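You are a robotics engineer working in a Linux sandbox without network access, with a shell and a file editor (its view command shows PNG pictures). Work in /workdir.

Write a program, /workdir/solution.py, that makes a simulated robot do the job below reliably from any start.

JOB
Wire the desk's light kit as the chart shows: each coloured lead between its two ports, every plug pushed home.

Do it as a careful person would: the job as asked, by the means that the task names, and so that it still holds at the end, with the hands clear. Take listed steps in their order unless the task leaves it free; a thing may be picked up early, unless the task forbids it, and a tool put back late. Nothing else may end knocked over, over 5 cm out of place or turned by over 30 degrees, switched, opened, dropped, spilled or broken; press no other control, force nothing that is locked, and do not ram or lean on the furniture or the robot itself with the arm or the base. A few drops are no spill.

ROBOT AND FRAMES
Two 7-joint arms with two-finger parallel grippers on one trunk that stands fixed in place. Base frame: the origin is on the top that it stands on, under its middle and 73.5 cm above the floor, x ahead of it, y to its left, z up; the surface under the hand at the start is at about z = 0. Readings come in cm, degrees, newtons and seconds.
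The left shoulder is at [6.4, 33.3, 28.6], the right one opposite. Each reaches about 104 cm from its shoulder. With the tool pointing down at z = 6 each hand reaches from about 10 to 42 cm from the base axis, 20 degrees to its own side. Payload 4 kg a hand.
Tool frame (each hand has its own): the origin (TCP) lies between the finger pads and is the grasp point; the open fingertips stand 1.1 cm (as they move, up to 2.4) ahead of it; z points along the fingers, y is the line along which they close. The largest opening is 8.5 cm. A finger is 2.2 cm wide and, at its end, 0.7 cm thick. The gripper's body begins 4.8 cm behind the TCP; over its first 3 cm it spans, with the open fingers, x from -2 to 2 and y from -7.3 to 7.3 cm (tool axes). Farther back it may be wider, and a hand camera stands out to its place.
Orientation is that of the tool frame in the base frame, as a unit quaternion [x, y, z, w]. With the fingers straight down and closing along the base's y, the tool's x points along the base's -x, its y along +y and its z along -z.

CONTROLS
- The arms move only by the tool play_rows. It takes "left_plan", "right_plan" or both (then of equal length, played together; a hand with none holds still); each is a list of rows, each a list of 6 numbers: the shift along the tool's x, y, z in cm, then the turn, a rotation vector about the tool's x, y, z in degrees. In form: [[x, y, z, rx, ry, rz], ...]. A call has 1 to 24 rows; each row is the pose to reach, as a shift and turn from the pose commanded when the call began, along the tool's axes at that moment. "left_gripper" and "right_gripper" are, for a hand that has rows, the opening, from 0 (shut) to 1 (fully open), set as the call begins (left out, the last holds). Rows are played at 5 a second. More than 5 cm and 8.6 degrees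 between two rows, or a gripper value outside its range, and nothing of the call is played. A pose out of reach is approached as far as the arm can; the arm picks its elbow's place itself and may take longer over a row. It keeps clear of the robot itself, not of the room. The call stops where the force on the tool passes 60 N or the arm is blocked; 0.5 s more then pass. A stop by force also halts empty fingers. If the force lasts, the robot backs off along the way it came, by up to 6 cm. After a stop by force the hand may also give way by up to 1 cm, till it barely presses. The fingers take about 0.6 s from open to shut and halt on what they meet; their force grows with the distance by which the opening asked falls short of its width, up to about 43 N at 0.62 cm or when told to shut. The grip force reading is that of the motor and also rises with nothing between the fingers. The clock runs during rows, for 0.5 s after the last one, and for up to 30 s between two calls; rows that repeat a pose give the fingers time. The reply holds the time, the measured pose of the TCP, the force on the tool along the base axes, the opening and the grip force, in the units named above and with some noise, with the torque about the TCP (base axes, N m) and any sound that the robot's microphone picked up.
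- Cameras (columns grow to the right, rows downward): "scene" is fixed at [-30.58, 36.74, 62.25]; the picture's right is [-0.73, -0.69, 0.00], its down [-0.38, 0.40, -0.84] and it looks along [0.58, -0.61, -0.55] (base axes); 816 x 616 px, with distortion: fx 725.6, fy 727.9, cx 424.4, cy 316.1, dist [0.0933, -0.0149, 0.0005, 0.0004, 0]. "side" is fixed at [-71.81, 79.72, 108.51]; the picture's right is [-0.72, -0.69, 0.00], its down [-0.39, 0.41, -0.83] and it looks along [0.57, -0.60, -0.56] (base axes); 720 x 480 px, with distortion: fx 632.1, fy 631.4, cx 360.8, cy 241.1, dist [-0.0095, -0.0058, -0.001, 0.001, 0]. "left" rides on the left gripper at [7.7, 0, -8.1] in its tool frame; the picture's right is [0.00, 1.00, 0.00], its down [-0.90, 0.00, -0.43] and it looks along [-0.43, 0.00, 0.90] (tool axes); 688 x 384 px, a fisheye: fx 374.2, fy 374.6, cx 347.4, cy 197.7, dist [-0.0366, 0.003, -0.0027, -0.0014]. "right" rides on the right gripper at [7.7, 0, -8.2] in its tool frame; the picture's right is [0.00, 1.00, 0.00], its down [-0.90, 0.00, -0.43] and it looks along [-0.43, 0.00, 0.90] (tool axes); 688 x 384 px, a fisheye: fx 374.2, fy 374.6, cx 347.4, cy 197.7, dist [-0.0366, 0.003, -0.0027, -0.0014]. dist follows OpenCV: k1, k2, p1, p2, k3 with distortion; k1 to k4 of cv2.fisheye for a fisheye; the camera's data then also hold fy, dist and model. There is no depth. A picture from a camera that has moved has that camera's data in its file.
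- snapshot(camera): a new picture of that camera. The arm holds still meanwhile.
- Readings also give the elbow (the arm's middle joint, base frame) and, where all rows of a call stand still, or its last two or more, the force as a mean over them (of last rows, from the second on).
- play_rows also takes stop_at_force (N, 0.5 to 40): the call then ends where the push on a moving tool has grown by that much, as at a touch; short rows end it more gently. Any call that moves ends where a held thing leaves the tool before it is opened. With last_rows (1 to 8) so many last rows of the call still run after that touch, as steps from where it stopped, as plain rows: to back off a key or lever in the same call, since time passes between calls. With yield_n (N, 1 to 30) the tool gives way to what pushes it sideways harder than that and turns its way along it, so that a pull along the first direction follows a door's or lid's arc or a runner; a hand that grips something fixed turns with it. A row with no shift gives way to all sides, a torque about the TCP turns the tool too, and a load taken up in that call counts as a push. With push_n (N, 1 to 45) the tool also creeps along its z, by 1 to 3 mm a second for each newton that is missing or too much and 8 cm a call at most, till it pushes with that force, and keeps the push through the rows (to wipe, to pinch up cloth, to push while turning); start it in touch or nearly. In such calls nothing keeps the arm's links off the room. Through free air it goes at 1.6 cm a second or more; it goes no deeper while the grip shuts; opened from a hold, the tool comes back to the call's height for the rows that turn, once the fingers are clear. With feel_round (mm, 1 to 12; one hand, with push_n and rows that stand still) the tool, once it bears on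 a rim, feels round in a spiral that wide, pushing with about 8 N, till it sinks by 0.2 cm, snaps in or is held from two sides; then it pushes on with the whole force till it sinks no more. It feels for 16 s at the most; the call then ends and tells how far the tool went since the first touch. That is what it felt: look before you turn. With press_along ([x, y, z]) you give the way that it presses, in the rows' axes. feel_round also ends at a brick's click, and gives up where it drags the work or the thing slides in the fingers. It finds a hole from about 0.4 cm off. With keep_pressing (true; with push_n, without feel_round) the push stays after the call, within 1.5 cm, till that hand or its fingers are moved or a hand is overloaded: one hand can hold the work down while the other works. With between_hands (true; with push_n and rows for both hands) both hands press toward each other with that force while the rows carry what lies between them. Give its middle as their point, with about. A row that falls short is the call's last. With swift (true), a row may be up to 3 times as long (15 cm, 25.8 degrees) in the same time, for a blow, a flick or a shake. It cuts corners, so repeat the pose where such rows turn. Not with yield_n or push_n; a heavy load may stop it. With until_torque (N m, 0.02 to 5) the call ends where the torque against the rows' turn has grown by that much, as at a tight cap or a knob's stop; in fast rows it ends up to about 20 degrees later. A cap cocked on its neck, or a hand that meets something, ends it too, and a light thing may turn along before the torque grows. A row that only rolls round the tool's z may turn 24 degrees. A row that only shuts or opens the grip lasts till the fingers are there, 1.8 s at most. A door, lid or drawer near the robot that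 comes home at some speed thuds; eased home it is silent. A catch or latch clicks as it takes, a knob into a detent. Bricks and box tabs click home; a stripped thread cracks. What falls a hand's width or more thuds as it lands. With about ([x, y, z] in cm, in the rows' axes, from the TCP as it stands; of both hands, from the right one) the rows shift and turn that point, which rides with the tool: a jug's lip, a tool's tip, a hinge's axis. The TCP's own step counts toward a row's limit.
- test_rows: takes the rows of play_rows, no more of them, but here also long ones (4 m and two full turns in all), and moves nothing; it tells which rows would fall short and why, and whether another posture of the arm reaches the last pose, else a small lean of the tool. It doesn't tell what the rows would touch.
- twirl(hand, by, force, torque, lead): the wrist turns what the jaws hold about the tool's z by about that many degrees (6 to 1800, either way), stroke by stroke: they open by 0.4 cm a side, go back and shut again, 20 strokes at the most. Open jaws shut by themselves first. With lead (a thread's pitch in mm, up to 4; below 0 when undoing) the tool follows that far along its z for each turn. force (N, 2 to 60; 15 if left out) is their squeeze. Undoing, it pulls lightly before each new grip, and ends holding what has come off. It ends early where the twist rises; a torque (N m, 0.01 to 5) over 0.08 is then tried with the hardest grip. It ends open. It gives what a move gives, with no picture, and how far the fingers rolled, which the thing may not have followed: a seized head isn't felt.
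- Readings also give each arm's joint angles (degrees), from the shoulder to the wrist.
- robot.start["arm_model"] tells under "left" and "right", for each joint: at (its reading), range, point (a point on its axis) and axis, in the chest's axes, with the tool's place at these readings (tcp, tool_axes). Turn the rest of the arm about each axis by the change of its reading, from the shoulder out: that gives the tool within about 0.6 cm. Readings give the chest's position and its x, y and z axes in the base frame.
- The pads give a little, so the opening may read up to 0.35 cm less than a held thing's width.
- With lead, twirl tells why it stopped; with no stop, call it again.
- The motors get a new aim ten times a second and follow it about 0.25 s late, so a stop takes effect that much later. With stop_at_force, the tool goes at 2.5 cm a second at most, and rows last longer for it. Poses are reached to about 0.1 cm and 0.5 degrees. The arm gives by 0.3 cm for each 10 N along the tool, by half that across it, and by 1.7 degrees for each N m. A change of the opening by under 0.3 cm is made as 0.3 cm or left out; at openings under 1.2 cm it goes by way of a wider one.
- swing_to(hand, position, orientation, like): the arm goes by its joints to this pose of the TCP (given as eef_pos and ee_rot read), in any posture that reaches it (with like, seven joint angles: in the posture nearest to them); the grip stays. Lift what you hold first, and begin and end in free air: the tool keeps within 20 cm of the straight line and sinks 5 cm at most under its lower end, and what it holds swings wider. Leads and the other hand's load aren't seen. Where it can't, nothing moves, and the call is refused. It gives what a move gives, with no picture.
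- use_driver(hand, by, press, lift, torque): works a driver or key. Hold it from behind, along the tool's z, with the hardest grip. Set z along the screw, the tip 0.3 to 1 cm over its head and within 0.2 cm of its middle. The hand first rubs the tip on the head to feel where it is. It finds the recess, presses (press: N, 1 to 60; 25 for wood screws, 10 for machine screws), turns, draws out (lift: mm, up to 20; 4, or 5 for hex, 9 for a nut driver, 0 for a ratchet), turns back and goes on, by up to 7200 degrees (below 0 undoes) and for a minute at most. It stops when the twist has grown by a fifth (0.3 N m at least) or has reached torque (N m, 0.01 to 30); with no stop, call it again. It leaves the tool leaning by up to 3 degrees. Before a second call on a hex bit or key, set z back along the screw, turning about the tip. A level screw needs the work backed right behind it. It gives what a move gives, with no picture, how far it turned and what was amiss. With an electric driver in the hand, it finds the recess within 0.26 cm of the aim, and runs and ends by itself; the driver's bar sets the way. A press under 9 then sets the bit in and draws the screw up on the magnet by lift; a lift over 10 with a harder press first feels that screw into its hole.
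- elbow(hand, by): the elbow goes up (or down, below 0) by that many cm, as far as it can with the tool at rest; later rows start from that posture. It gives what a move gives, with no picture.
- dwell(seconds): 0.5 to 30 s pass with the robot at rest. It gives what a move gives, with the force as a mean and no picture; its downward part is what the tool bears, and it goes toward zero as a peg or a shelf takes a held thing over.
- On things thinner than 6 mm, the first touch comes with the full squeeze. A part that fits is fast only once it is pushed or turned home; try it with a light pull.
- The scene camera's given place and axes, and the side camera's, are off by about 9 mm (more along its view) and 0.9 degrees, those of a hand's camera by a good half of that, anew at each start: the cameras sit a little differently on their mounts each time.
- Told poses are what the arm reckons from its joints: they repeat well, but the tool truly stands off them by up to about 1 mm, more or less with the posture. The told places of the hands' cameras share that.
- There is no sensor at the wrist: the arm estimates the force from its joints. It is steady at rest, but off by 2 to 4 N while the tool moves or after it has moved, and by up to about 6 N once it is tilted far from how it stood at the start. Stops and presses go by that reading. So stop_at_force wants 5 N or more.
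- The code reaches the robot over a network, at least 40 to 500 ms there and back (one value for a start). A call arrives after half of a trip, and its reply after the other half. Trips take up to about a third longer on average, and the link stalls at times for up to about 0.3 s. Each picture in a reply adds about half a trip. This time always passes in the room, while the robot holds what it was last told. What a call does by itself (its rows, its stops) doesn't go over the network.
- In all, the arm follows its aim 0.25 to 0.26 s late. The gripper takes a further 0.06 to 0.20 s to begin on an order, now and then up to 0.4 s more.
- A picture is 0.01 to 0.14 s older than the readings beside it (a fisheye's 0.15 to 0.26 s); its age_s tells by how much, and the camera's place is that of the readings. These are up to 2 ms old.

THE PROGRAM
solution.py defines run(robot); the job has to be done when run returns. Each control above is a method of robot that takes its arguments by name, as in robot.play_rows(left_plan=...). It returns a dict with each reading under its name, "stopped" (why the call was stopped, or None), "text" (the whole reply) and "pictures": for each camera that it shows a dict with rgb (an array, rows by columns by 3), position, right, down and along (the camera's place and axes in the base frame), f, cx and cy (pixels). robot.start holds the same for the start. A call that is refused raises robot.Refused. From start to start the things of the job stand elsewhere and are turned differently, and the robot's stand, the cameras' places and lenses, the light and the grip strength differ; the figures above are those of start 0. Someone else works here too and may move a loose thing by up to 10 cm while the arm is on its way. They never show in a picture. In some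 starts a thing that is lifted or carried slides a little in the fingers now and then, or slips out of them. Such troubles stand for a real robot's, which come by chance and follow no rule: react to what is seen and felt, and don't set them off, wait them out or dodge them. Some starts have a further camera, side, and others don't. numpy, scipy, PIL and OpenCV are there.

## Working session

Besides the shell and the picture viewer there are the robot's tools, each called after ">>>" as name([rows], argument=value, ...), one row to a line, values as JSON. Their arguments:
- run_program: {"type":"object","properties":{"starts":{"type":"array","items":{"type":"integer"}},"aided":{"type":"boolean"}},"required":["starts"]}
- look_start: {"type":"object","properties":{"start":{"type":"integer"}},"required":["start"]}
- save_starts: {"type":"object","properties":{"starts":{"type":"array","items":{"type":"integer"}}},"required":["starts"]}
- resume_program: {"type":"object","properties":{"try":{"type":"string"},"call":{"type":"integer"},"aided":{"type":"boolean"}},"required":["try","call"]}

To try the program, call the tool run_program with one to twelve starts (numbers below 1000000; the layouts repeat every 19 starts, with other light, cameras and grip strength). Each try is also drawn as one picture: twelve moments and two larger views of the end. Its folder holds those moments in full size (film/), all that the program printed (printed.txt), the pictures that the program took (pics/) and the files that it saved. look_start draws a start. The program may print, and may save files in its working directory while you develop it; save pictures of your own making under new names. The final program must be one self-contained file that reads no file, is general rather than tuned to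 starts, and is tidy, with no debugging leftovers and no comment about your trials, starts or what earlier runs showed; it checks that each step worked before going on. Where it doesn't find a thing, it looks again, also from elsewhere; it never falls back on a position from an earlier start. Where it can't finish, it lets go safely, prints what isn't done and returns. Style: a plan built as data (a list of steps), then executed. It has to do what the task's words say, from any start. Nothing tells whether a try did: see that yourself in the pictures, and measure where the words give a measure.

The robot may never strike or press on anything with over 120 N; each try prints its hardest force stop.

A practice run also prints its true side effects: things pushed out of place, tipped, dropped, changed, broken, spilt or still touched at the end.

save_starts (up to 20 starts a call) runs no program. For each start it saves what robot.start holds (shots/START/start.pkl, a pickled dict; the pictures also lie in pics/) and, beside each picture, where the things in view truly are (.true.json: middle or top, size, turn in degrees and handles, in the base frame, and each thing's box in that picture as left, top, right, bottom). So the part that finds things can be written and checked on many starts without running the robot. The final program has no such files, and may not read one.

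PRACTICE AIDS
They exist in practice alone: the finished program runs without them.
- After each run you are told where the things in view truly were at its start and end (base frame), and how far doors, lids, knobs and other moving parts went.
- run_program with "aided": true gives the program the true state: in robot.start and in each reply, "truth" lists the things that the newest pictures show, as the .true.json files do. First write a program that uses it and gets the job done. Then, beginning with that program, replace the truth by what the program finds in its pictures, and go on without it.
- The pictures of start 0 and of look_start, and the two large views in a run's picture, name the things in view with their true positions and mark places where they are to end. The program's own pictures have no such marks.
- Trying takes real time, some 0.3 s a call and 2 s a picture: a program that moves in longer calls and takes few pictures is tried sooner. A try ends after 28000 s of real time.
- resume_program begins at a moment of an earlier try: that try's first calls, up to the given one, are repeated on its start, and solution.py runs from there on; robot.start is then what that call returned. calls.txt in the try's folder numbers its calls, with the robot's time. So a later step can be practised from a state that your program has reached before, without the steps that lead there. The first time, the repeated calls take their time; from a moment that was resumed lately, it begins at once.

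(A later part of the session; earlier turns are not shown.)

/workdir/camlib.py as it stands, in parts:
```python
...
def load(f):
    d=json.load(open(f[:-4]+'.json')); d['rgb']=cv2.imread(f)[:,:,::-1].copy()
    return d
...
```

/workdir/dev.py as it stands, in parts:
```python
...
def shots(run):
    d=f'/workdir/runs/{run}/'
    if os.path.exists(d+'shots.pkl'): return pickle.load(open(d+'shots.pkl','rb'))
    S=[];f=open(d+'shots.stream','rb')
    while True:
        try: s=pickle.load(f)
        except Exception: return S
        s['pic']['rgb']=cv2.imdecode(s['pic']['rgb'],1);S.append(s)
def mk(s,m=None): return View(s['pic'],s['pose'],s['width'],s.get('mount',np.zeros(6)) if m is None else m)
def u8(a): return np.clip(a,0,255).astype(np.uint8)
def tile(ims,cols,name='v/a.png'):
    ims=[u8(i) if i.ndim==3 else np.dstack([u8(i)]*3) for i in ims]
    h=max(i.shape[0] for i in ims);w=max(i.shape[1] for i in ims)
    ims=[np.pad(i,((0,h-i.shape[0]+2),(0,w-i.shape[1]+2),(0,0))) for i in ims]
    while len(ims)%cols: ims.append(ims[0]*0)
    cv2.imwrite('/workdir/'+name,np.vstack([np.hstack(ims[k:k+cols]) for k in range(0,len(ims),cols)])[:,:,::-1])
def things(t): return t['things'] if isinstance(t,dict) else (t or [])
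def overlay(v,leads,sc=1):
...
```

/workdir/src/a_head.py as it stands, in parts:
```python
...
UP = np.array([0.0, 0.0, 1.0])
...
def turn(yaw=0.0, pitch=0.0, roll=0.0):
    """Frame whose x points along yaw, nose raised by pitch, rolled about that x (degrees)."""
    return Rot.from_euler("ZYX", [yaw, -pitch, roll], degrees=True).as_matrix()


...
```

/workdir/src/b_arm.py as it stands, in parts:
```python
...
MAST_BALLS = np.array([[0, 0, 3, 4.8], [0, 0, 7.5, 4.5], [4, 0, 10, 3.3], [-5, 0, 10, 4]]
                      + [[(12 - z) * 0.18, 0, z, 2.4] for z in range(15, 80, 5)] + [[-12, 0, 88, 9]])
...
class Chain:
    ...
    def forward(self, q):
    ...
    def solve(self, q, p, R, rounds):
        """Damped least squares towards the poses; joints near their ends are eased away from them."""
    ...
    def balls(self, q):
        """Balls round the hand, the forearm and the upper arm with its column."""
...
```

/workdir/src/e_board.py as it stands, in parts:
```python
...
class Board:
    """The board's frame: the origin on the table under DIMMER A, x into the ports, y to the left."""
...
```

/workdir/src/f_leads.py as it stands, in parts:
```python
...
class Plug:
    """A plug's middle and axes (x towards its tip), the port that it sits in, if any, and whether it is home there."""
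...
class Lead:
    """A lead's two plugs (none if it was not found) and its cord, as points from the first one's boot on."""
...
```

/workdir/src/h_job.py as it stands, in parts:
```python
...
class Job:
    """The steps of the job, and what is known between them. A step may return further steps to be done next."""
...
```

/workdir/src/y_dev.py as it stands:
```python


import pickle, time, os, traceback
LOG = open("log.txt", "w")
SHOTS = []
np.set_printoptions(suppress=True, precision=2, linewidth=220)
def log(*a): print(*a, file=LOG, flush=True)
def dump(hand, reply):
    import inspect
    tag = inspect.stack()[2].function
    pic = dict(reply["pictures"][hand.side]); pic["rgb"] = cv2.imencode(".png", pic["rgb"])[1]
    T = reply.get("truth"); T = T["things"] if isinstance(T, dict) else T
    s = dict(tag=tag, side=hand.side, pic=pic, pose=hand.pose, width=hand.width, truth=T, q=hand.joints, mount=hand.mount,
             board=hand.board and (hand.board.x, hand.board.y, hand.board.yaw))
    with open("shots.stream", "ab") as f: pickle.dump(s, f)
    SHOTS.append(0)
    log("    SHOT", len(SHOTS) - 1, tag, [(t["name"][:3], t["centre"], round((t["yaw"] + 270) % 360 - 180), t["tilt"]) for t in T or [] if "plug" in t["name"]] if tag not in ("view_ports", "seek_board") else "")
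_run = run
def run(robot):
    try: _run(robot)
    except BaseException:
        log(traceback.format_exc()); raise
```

```bash
cd /workdir && cat > t17.py <<'E'
from dev import *
class Rb: start=pickle.load(open('shots/0/start.pkl','rb'))
J=Job(Rb);H={h.side:h for h in J.hands}
print(J.left.chain.low,J.left.chain.high,J.left.chain.points)
def room(h,q):
    o=[x for x in J.hands if x is not h][0]
    b=[x[0] for x in h.chain.balls(q[None])];ob=[x[0] for x in o.chain.balls(o.rest_joints[None])]
    def g(a,c):
        d=np.linalg.norm(a[:,None,:3]-c[None,:,:3],axis=2)-a[:,None,3]-c[None,:,3];return round(d.min(),1),np.unravel_index(d.argmin(),d.shape)
    A=np.vstack(b[:3])
    return [g(A,MAST_BALLS),g(A,np.vstack([ob[3],ob[2]])),g(b[0],np.vstack([b[3],b[2][:4]]))]
R=[]
for d in sorted(glob.glob('/workdir/runs/009*')):
    for s in shots(d.split('/')[-1]):
        h=H[s['side']];q=s['q']
        if s['tag']=='take_aim':
            p,Rr=s['pose'];q2=h.chain.solve(q[None],(p+9*Rr[:,2])[None],Rr[None],10)[0][0];R.append((room(h,q2),s['side'],p+9*Rr[:,2],q2.round()))
        R.append((room(h,q),s['side'],s['pose'][0],q.round()))
for k in range(3):
    print(k)
    for r in sorted(R,key=lambda r:r[0][k][0])[:6]: print('  ',float(r[0][k][0]),list(map(int,r[0][k][1])),*r[1:])
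h=J.left
for q,p in(([54,39,-37,78,22,51,6],None),([43,51,-79,68,54,76,169],None),([75,71,-35,24,31,82,16],None)):
    q=np.array(q,float);p,Rr,_,_=h.chain.forward(q[None])
    for name,pp in(('hover',p),('grasp',p+9*Rr[:,:,2]),('lift',p+9*Rr[:,:,2]+UP*5.6)):
        q2=h.chain.solve(q[None],pp,Rr,10)[0][0];print(name,pp,[(float(a),list(map(int,b))) for a,b in room(h,q2)])
E
python t17.py
```

```text
[-175. -126. -175.    2. -175. -117. -175.] [175. 126. 175. 145. 175. 117. 175.] [[ 6.   32.98 15.74]
 [ 6.42 33.32 28.57]
 [15.04 23.73 45.2 ]
 [22.74 13.26 61.76]
 [37.47 -1.48 62.76]
 [45.16 -8.73 63.3 ]
 [45.13 -8.73 46.56]]
0
   -1.6 [21, 13] right [19.48 17.05 23.16] [ -72.  -44. -115.   78.  -36.   79.  -46.]
   -1.4 [20, 8] right [ 26.19 -16.01  13.68] [  99.   79.  133.  142.  -58.   98. -128.]
   -1.3 [21, 13] right [ 26.28 -15.98  13.59] [ 117.   43.  106.  142.  -53.   51. -156.]
   -1.0 [21, 13] right [ 26.19 -16.02  13.65] [ 118.   42.  105.  142.  -53.   50. -157.]
   0.0 [21, 13] right [ 26.18 -16.06  13.71] [ 118.   40.  104.  142.  -52.   48. -158.]
   0.3 [2, 2] right [9.95 3.51 2.68] [ 22.  75. -81. 129.  87.  53.  -9.]
1
   0.7 [4, 2] left [ 11.66 -22.39   2.69] [ 55.  52. -35.  99.  31.  23.  21.]
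   1.1 [4, 2] left [ 15.46 -25.48   2.71] [ 63.  52. -23.  88.  21.  32.  16.]
   1.1 [10, 5] left [ 26.29 -28.13   8.29] [ 85.  55.  10.  64.  14.  58. -88.]
   1.3 [10, 5] left [ 26.27 -28.1    8.29] [ 91.  56.  22.  65.   2.  57. -80.]
   2.1 [10, 5] left [ 26.33 -26.82   8.26] [ 85.  53.   9.  68.  15.  56. -88.]
   2.4 [4, 3] left [ 16.18 -23.46  11.45] [ 59.  43. -28.  89.  17.  41.  19.]
2
   0.8 [5, 4] right [ 19.57 -37.01  23.15] [-43. -24. -12. 138.  -9.  62.  36.]
   4.4 [7, 6] right [ 26.19 -16.01  13.68] [  99.   79.  133.  142.  -58.   98. -128.]
   6.5 [5, 5] right [ 24.5  -28.93  27.22] [ 29. -19.  10. 128.   6.  66. -22.]
   6.6 [5, 5] right [ 24.48 -39.04  27.23] [-122.   32. -133.  126.   25.   73.  -22.]
   6.8 [6, 5] right [ 23.51 -18.39  11.9 ] [ -16.   57. -100.  139.   60.   71.  150.]
   8.2 [5, 5] right [ 24.42 -24.08  27.17] [ -50.   43. -130.  125.   37.   86.  -92.]
hover [[ 18.82 -27.91  22.26]] [(21.9, [13, 11]), (4.6, [1, 4]), (31.9, [10, 7])]
grasp [[ 18.49 -30.94  13.79]] [(20.9, [19, 10]), (2.2, [6, 4]), (31.8, [10, 7])]
lift [[ 18.49 -30.94  19.39]] [(21.4, [19, 10]), (2.7, [6, 5]), (32.9, [10, 7])]
hover [[ 18.25 -28.14  30.03]] [(23.0, [7, 9]), (4.7, [2, 5]), (31.4, [7, 7])]
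grasp [[ 17.83 -31.19  21.58]] [(23.5, [7, 7]), (2.2, [2, 4]), (33.1, [7, 7])]
lift [[ 17.83 -31.19  27.18]] [(23.8, [17, 8]), (2.7, [2, 4]), (33.0, [7, 7])]
hover [[ 16.29 -40.39  11.7 ]] [(12.0, [19, 8]), (1.9, [8, 4]), (42.0, [10, 7])]
grasp [[ 16.03 -41.5    2.78]] [(11.3, [19, 7]), (1.8, [14, 5]), (41.9, [10, 7])]
lift [[ 16.03 -41.5    8.38]] [(11.1, [20, 8]), (2.1, [14, 5]), (42.4, [10, 7])]
```

```bash
cd /workdir && grep -n -B3 "0.58 believed\|-2.82\|3.64\| -3.2 " runs/009_start{3,1,8,7}/log.txt | grep "SHOT\|held" | cut -c1-330; cat > t18.py <<'E'
from dev import *
ims=[]
for a in sys.argv[1:]:
    run,i=a.split(':');s=shots(run)[int(i)]
    p,R=s['pose'];T=[t for t in things(s['truth']) if 'plug' in t['name']]
    v=mk(s);B=Board(*s['board']);o=cv2.resize(u8(v.rgb),None,fx=2,fy=2,interpolation=cv2.INTER_CUBIC)
    if T:
        t=min(T,key=lambda t:np.linalg.norm(np.array(t['centre'])-p));c=t['name'].split()[0]
        pl=Plug(c,np.array(t['centre']),turn(t['yaw']+90));o=overlay(v,[Lead(c,[pl])],2)
    ims.append(o[100:768,350:1050])
tile(ims,3)
E
```

```text
runs/009_start3/log.txt-633-    SHOT 46 line_up [('bla', [8.1, -1.7, 0.6], -165, 90), ('bla', [31.0, 7.2, 3.6], 1, 93), ('red', [31.0, 1.2, 3.7], 0, 92), ('red', [31.0, -6.5, 3.7], 0, 92), ('yel', [27.4, -11.0, 6.3], 1, 90), ('yel', [31.0, -21.9, 3.7], -1, 90), ('blu', [31.0, -15.5, 3.7], 0, 91), ('blu', [31.0, -28.1, 3.7], 0, 9
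runs/009_start3/log.txt:634:    held [ 0.01 -0.   -0.  ] [-0.   -0.38 -0.  ] 0.58 believed [ 27.45 -10.94   6.28]
runs/009_start1/log.txt-274-    SHOT 24 line_up [('bla', [27.2, 16.0, 6.3], 1, 90), ('bla', [31.0, 7.2, 3.7], 0, 91), ('red', [31.0, 1.2, 3.7], -1, 90), ('red', [14.4, -4.0, 0.7], -106, 90), ('yel', [30.0, -5.3, 0.7], 74, 90), ('yel', [30.3, -29.7, 0.7], -72, 90), ('blu', [28.1, -13.8, 0.7], 77, 88), ('blu', [29.0, -38.2, 0.7], 
runs/009_start1/log.txt:275:    held [-0.07 -0.    0.08] [-0.   -2.82 -0.  ] 0.95 believed [27.31 16.    6.3 ]
runs/009_start8/log.txt-759-    SHOT 48 line_up [('bla', [28.3, 5.0, 0.9], 145, 88), ('bla', [27.2, -7.9, 6.4], 0, 90), ('red', [31.0, -13.8, 3.7], 0, 90), ('red', [13.4, -19.4, 0.8], -108, 85), ('yel', [31.0, -26.0, 3.7], 1, 89), ('yel', [16.2, -41.8, 0.7], -104, 90), ('blu', [31.0, -30.5, 3.7], 0, 90), ('blu', [31.0, -43.1, 3.
runs/009_start8/log.txt:760:    held [-0.13  0.    0.05] [ 0.    3.64 -0.  ] 0.93 believed [27.43 -7.85  6.32]
runs/009_start7/log.txt-643-    SHOT 53 line_up [('bla', [27.2, 16.0, 6.3], 0, 90), ('bla', [31.0, 7.2, 3.6], 0, 92), ('red', [31.0, 1.2, 3.7], 0, 91), ('red', [31.0, -6.5, 3.6], 0, 92), ('yel', [31.0, -11.0, 3.7], 0, 91), ('yel', [31.0, -22.0, 3.7], 0, 91), ('blu', [31.0, -15.5, 3.7], 0, 91), ('blu', [31.0, -28.1, 3.7], 0, 91)]
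runs/009_start7/log.txt:644:    held [-0.02  0.   -0.01] [-0.  -3.2 -0. ] 0.97 believed [27.38 16.04  6.29]
```

```bash
cd /workdir && python t18.py 009_start3:46 009_start1:24 009_start8:48 009_start7:53 009_start12:30 009_start3:45
```

```text
(no output)
```

View /workdir/v/a.png

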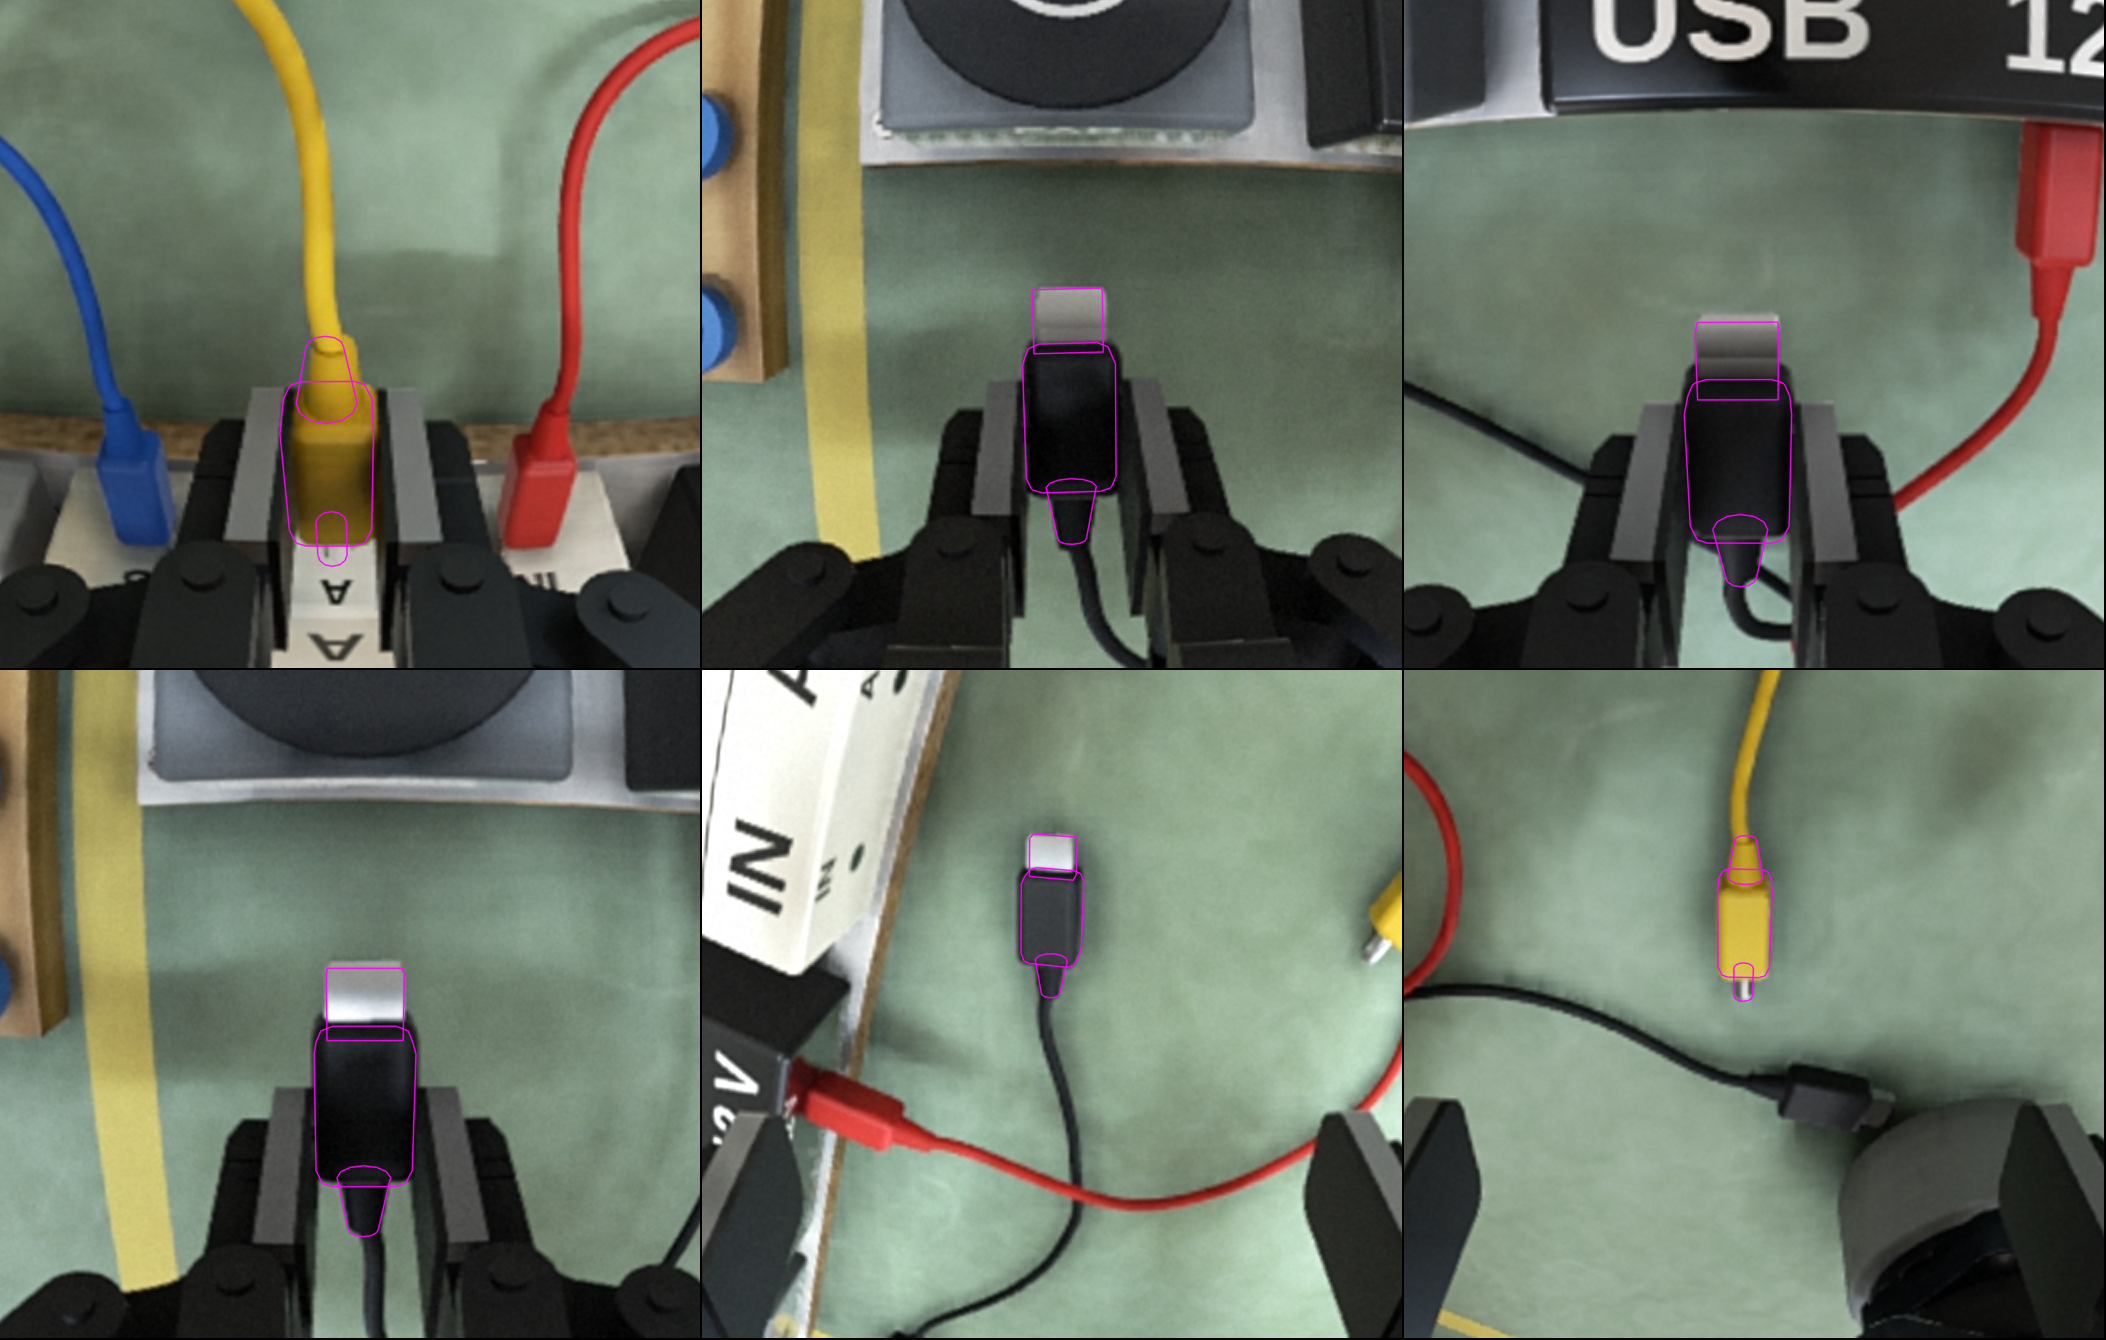

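```bash
cd /workdir && ls && wc -l src/*.py && cat build.py && cat src/a_head.py src/b_arm.py
```

```text
ba0.py
build.py
camlib.py
dev.py
kin.py
lay.py
laydraw.py
lg.sh
log.txt
mo.py
mont.py
mv.py
old
pics
pr.py
runs
sh.py
shots
sm.py
solution.py
src
start0
t1.py
t10.py
t11.py
t12.py
t13.py
t14.py
t15.py
t16.py
t17.py
t18.py
t2.py
t3.py
t4.py
t5.py
t6.py
t7.py
t8.py
t9.py
v
   26 src/a_head.py
  220 src/b_arm.py
  106 src/c_view.py
  112 src/e_board.py
  255 src/f_leads.py
  330 src/g_plan.py
  269 src/h_job.py
   22 src/y_dev.py
 1340 total
import glob,sys,re
final=len(sys.argv)>1
s=''.join(open(f).read() for f in sorted(glob.glob('/workdir/src/[a-w]_*.py')))
if final:
    s=''.join(l for l in s.splitlines(True) if not re.match(r'\s*(log|dump)\(',l))
else: s+=open('/workdir/src/y_dev.py').read()
compile(s,'solution.py','exec')
open('/workdir/solution.py','w').write(s)
print(len(s.splitlines()),'lines')
from collections import Counter
from dataclasses import dataclass, field, replace
from functools import cache, cached_property

import numpy as np
import cv2
from scipy import ndimage
from scipy.optimize import least_squares
from scipy.spatial.transform import Rotation as Rot

UP = np.array([0.0, 0.0, 1.0])


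def unit(v):
    v = np.asarray(v, float)
    return v / np.maximum(np.linalg.norm(v, axis=-1, keepdims=True), 1e-9)


def turn(yaw=0.0, pitch=0.0, roll=0.0):
    """Frame whose x points along yaw, nose raised by pitch, rolled about that x (degrees)."""
    return Rot.from_euler("ZYX", [yaw, -pitch, roll], degrees=True).as_matrix()


def tool_down(yaw=0.0, lean=0.0, roll=0.0):
    """Tool axes with the fingers down, the camera facing along yaw, the tips leaning forward."""
    return turn(yaw, 0, roll) @ turn(0, lean) @ np.diag([-1.0, 1.0, -1.0])


# ---------------------------------------------------------------- the arms

# Balls (x, y, z, radius) that wrap the hand and wrist, in the tool frame, and the mast, in the base frame.
HAND_BALLS = np.array([[0, 0, -1, 1.7], [0, 3.2, -5.5, 2.2], [0, -3.2, -5.5, 2.2], [0, 0, -10.5, 4.0],
                       [7.9, 0, -9.0, 2.4], [-6.5, 0, -11, 2.2], [6, 2.4, -17, 2.8], [6, -2.4, -17, 2.8],
                       [0, 0, -17, 4.0], [0, 0, -24, 4.0], [0, 0, -31, 4.8]])
MAST_BALLS = np.array([[0, 0, 3, 4.8], [0, 0, 7.5, 4.5], [4, 0, 10, 3.3], [-5, 0, 10, 4]]
                      + [[(12 - z) * 0.18, 0, z, 2.4] for z in range(15, 80, 5)] + [[-12, 0, 88, 9]])


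def gaps(a, b):
    """Smallest gap between two batches of balls."""
    d = np.linalg.norm(a[..., :, None, :3] - b[..., None, :, :3], axis=-1)
    return (d - a[..., :, None, 3] - b[..., None, :, 3]).min((-1, -2))


class Chain:
    """Kinematics of one arm, for batches of joint angles in degrees."""

    def __init__(self, start, side):
        model = start["arm_model"][side]
        origin, axes = np.array(start["chest position"]), np.array(start["chest axes"]).T
        self.at = np.array(model["at"])
        self.low, self.high = np.array(model["range"]).T
        self.points = np.array(model["point"]) @ axes.T + origin
        self.axes = unit(np.array(model["axis"]) @ axes.T)
        self.tcp = axes @ model["tcp"] + origin
        self.tool = axes @ np.array(model["tool_axes"]).T
        self.wrist = np.linalg.norm(self.tcp - self.points[5])
        self.skew = np.array([np.cross(np.eye(3), a) for a in self.axes])
        self.skew2 = self.skew @ self.skew

    def forward(self, q):
        angle = np.radians(q - self.at)[:, :, None, None]
        steps = np.eye(3) + np.sin(angle) * self.skew + (1 - np.cos(angle)) * self.skew2
        R, shift = np.tile(np.eye(3), (len(q), 1, 1)), 0.0
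        points, axes = np.empty((2, len(q), 7, 3))
        for i in range(7):
            points[:, i], axes[:, i] = R @ self.points[i] + shift, R @ self.axes[i]
            R = R @ steps[:, i]
            shift = points[:, i] - R @ self.points[i]
        return R @ self.tcp + shift, R @ self.tool, points, axes

    def solve(self, q, p, R, rounds):
        """Damped least squares towards the poses; joints near their ends are eased away from them."""
        for k in range(rounds + 1):
            here, facing, points, axes = self.forward(q)
            twist = Rot.from_matrix(R @ facing.transpose(0, 2, 1)).as_rotvec()
            error = np.c_[p - here, 20 * twist]
            if k == rounds:
                return q, np.linalg.norm(error, axis=1)
            Jt = np.concatenate([np.cross(axes, here[:, None] - points), 20 * axes], 2)
            J = Jt.transpose(0, 2, 1)
            ease = np.maximum(0, self.low + 20 - q) - np.maximum(0, q - self.high + 20)
            ease = np.radians(ease) * [0.4, 0.4, 0.4, 0, 0.4, 0.4, 0.4] * (k < rounds - 2)
            rest = error[..., None] - J @ ease[..., None]
            step = (Jt @ np.linalg.solve(J @ Jt + 0.5 * np.eye(6), rest))[..., 0] + ease
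            step /= np.maximum(1, np.abs(step).max(1) / 0.4)[:, None]
            q = np.clip(q + np.degrees(step), self.low, self.high)

    def balls(self, q):
        """Balls round the hand, the forearm and the upper arm with its column."""
        p, R, points, _ = self.forward(q)

        def wrap(centres, radii):
            return np.concatenate([centres, np.broadcast_to(radii, centres.shape[:2])[..., None]], 2)

        def line(i, j, ts):
            return points[:, None, i] + np.array(ts)[:, None] * (points[:, None, j] - points[:, None, i])

        hand = wrap(p[:, None] + HAND_BALLS[:, :3] @ R.transpose(0, 2, 1), HAND_BALLS[:, 3])
        forearm = wrap(line(3, 5, [0.2, 0.4, 0.6, 0.8]), 4.4)
        upper = wrap(line(1, 3, np.linspace(0, 1, 7)), np.array([6, 5.5, 5, 4.5, 5, 5.5, 6]))
        column = wrap(line(0, 1, [-1, -0.5, 0, 0.5]), 4.8)
        return hand, forearm, upper, column

    def strain(self, q, others):
        """How awkward the postures are (0 is easy, 100 and more impossible) among the other balls."""
        hand, forearm, upper, column = self.balls(q)
        room = np.minimum(gaps(np.concatenate([hand, forearm, upper], 1), others),
                          gaps(hand, np.concatenate([upper[:, :4], column], 1)))
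        spare = np.minimum(q - self.low, self.high - q) * [1, 1, 1, 3, 1, 1, 1]
        elbow = upper[:, -1, 2]
        return (np.maximum(0, 1 - spare / 25) ** 2).sum(1) * 12 + np.maximum(0, 4 - room) ** 2 * 0.8 \
            + np.maximum(0, 62 - elbow) ** 2 * 0.01 + np.maximum(0, 10 - q[:, 5]) * 0.1 \
            + 100 * ((room < 0.3) | (elbow < 32) | (spare.min(1) < 1.5))

    def seeds(self, p):
        """Elbow-up guesses for a tool near p: the elbow to either side, the wrist rolled either way."""
        bearing = np.degrees(np.arctan2(p[1] - self.points[0, 1], p[0] - self.points[0, 0]))
        sense = np.sign(self.axes[0, 2])
        return np.array([[sense * (bearing + side), 25, -sense * side * 1.2, 100, 0, 60, roll]
                         for side in (-60, -25, 25, 60) for roll in (-100, 0, 100)], float)

    def postures(self, paths, others, now):
        """For paths of poses: the easiest joint angles to start each with, coming from now, and the strain on its way."""
        p, R = (np.array([[pose[part] for pose in path] for path in paths]) for part in (0, 1))
        q = np.array([np.vstack([self.seeds(start), now]) for start in p[:, 0]])
        count = q.shape[1]
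        p, R, q = np.repeat(p, count, 0), np.repeat(R, count, 0), q.reshape(-1, 7)
        strains = []
        for k in range(p.shape[1]):
            q, miss = self.solve(q, p[:, k], R[:, k], 10 if k else 30)
            first = first if k else q
            strains.append(self.strain(q, others) + 100 * (miss > 0.1))
        strain = (np.max(strains, 0) + np.mean(strains, 0) + 0.015 * abs(first - now).max(1)).reshape(-1, count)
        return first.reshape(-1, count, 7)[np.arange(len(paths)), strain.argmin(1)], strain.min(1)

    def in_reach(self, p, R):
        """A quick test of poses, by the distance from the shoulder to the wrist."""
        span = np.linalg.norm(p - R[..., 2] * self.wrist - self.points[1], axis=-1)
        return (span > 25.2) & (span < 72.8)


class Hand:
    """One arm of the robot: keeps its last readings and the pose that it was told to hold."""

    def __init__(self, robot, side):
        self.robot, self.side, self.chain = robot, side, Chain(robot.start, side)
        self.outward = 1 if side == "left" else -1
        self.mount, self.board, self.clicked = np.zeros(6), None, False
        self.note(robot.start)
        self.aim = self.pose
        self.base = self.chain.points[0] * [1, 1, 0]
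        self.rest = self.base + [20, 22 * self.outward, 36], tool_down(180)
        self.rest_joints = self.chain.postures([[self.rest]], MAST_BALLS, self.joints)[0][0]
        self.rest_balls = np.vstack([balls[0] for balls in self.chain.balls(self.rest_joints[None])])
        self.obstacles = MAST_BALLS

    def note(self, reply):
        read = {k[len(self.side) + 1:]: v for k, v in reply.items() if k.startswith(self.side + "_")}
        self.pose = np.array(read["eef_pos"], float), Rot.from_quat(read["ee_rot"]).as_matrix()
        self.joints = np.array(read["joint angles"], float)
        self.width = read["width"]
        self.clicked = self.clicked or "snap" in str(reply.get("heard"))
        self.reply = reply

    def look(self):
        reply = self.robot.snapshot(camera=self.side)
        dump(self, reply)
        return View(reply["pictures"][self.side], self.pose, self.width, self.mount)

    def row(self, p, R):
        at, facing = self.aim
        return np.r_[facing.T @ (p - at), Rot.from_matrix(facing.T @ R).as_rotvec(degrees=True)].tolist()

    def play(self, poses, grip=None, **options):
        """Plays up to 24 poses as rows. True if nothing stopped them."""
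        options[self.side + "_plan"] = [self.row(*pose) for pose in poses]
        if grip is not None:
            options[self.side + "_gripper"] = float(np.clip(grip / 8.5, 0, 1))
        self.note(self.robot.play_rows(**options))
        log('      play', self.side, len(poses), grip, poses[-1][0], self.pose[0], 'F', self.reply[self.side + '_ft_force'], 'w', self.width, self.reply.get('heard'), (self.reply['stopped'] or '')[:150], self.reply['clock'])
        whole = not self.reply["stopped"] and "fell short" not in self.reply["text"]
        self.aim = poses[-1] if whole else self.pose
        return whole

    def move(self, *corners, step=4.0, settle=1, grip=None, **options):
        """Goes in straight lines through the corner poses. True if it arrived."""
        poses = spread([self.aim, *corners], step, 8.0)
        poses += poses[-1:] * settle
        return all(self.play(poses[i:i + 24], grip, **options) for i in range(0, len(poses), 24))

    def grip(self, opening):
        self.play([self.aim] * 3, opening)

    def rise(self, height):
        """Goes straight up to this height, if it is lower."""
        p, R = self.aim
        return p[2] > height - 0.5 or self.move((p + UP * (height - p[2]), R), settle=0)

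    def can_follow(self, *corners):
        poses = spread([self.aim, *corners], 60.0, 60.0)
        answer = self.robot.test_rows(**{self.side + "_plan": [self.row(*pose) for pose in poses]})
        log('      test', answer['text'][:300]) if "fall short" in answer["text"] else 0
        return "fall short" not in answer["text"]

    def swing_is_clear(self, start, end):
        """Whether the hand stays over the things on the desk, and before its charts, between two postures."""
        x, _, z, radius = self.chain.balls(np.linspace(start, end, 25))[0].reshape(-1, 4).T
        return np.all(z - radius > np.where(x + radius > (self.board.x + 10.5 if self.board else 38), 29, 9.5))

    def travel(self, p, R, like=None):
        """Goes through free air to a pose, in an easy posture or the one given. True if it arrived."""
        if like is None:
            (like,), (strain,) = self.chain.postures([[(p, R)]], self.obstacles, self.joints)
            if strain >= 100:
                return False
        for height in (0, 22, 30, 38):
            ends = np.array([self.aim[0], p])
            ends[:, 2] = np.maximum(ends[:, 2], height)
            q, miss = self.chain.solve(np.array([self.joints, like]), ends, np.array([self.aim[1], R]), 12)
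            if miss.max() < 0.3 and self.swing_is_clear(*q) and self.rise(height) and self.swing(ends[1], R, q[1]):
                return ends[1, 2] == p[2] or self.move((p, R))
        return self.can_follow((p, R)) and self.move((p, R))

    def swing(self, p, R, like):
        try:
            self.note(self.robot.swing_to(hand=self.side, position=p.tolist(), like=like.tolist(),
                                          orientation=Rot.from_matrix(R).as_quat().tolist()))
        except self.robot.Refused as refusal:
            log('      refused', refusal)
            return False
        log('      swing', self.side, p, self.pose[0] - p, like.round(), self.joints.round(), self.reply['stopped'], self.reply['clock'])
        arrived = np.linalg.norm(self.pose[0] - p) < 0.5
        self.aim = (p, R) if arrived else self.pose
        return arrived


def spread(corners, step, angle):
    """Poses along straight lines through the corners, at most step cm and angle degrees apart."""
    poses = []
    for (p0, R0), (p1, R1) in zip(corners, corners[1:]):
        twist = Rot.from_matrix(R0.T @ R1).as_rotvec(degrees=True)
        n = int(max(np.linalg.norm(np.subtract(p1, p0)) / step, np.linalg.norm(twist) / angle)) + 1
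        poses += [(p0 + np.subtract(p1, p0) * t, R0 @ Rot.from_rotvec(twist * t, degrees=True).as_matrix())
                  for t in np.arange(1, n + 1) / n]
    return poses
```

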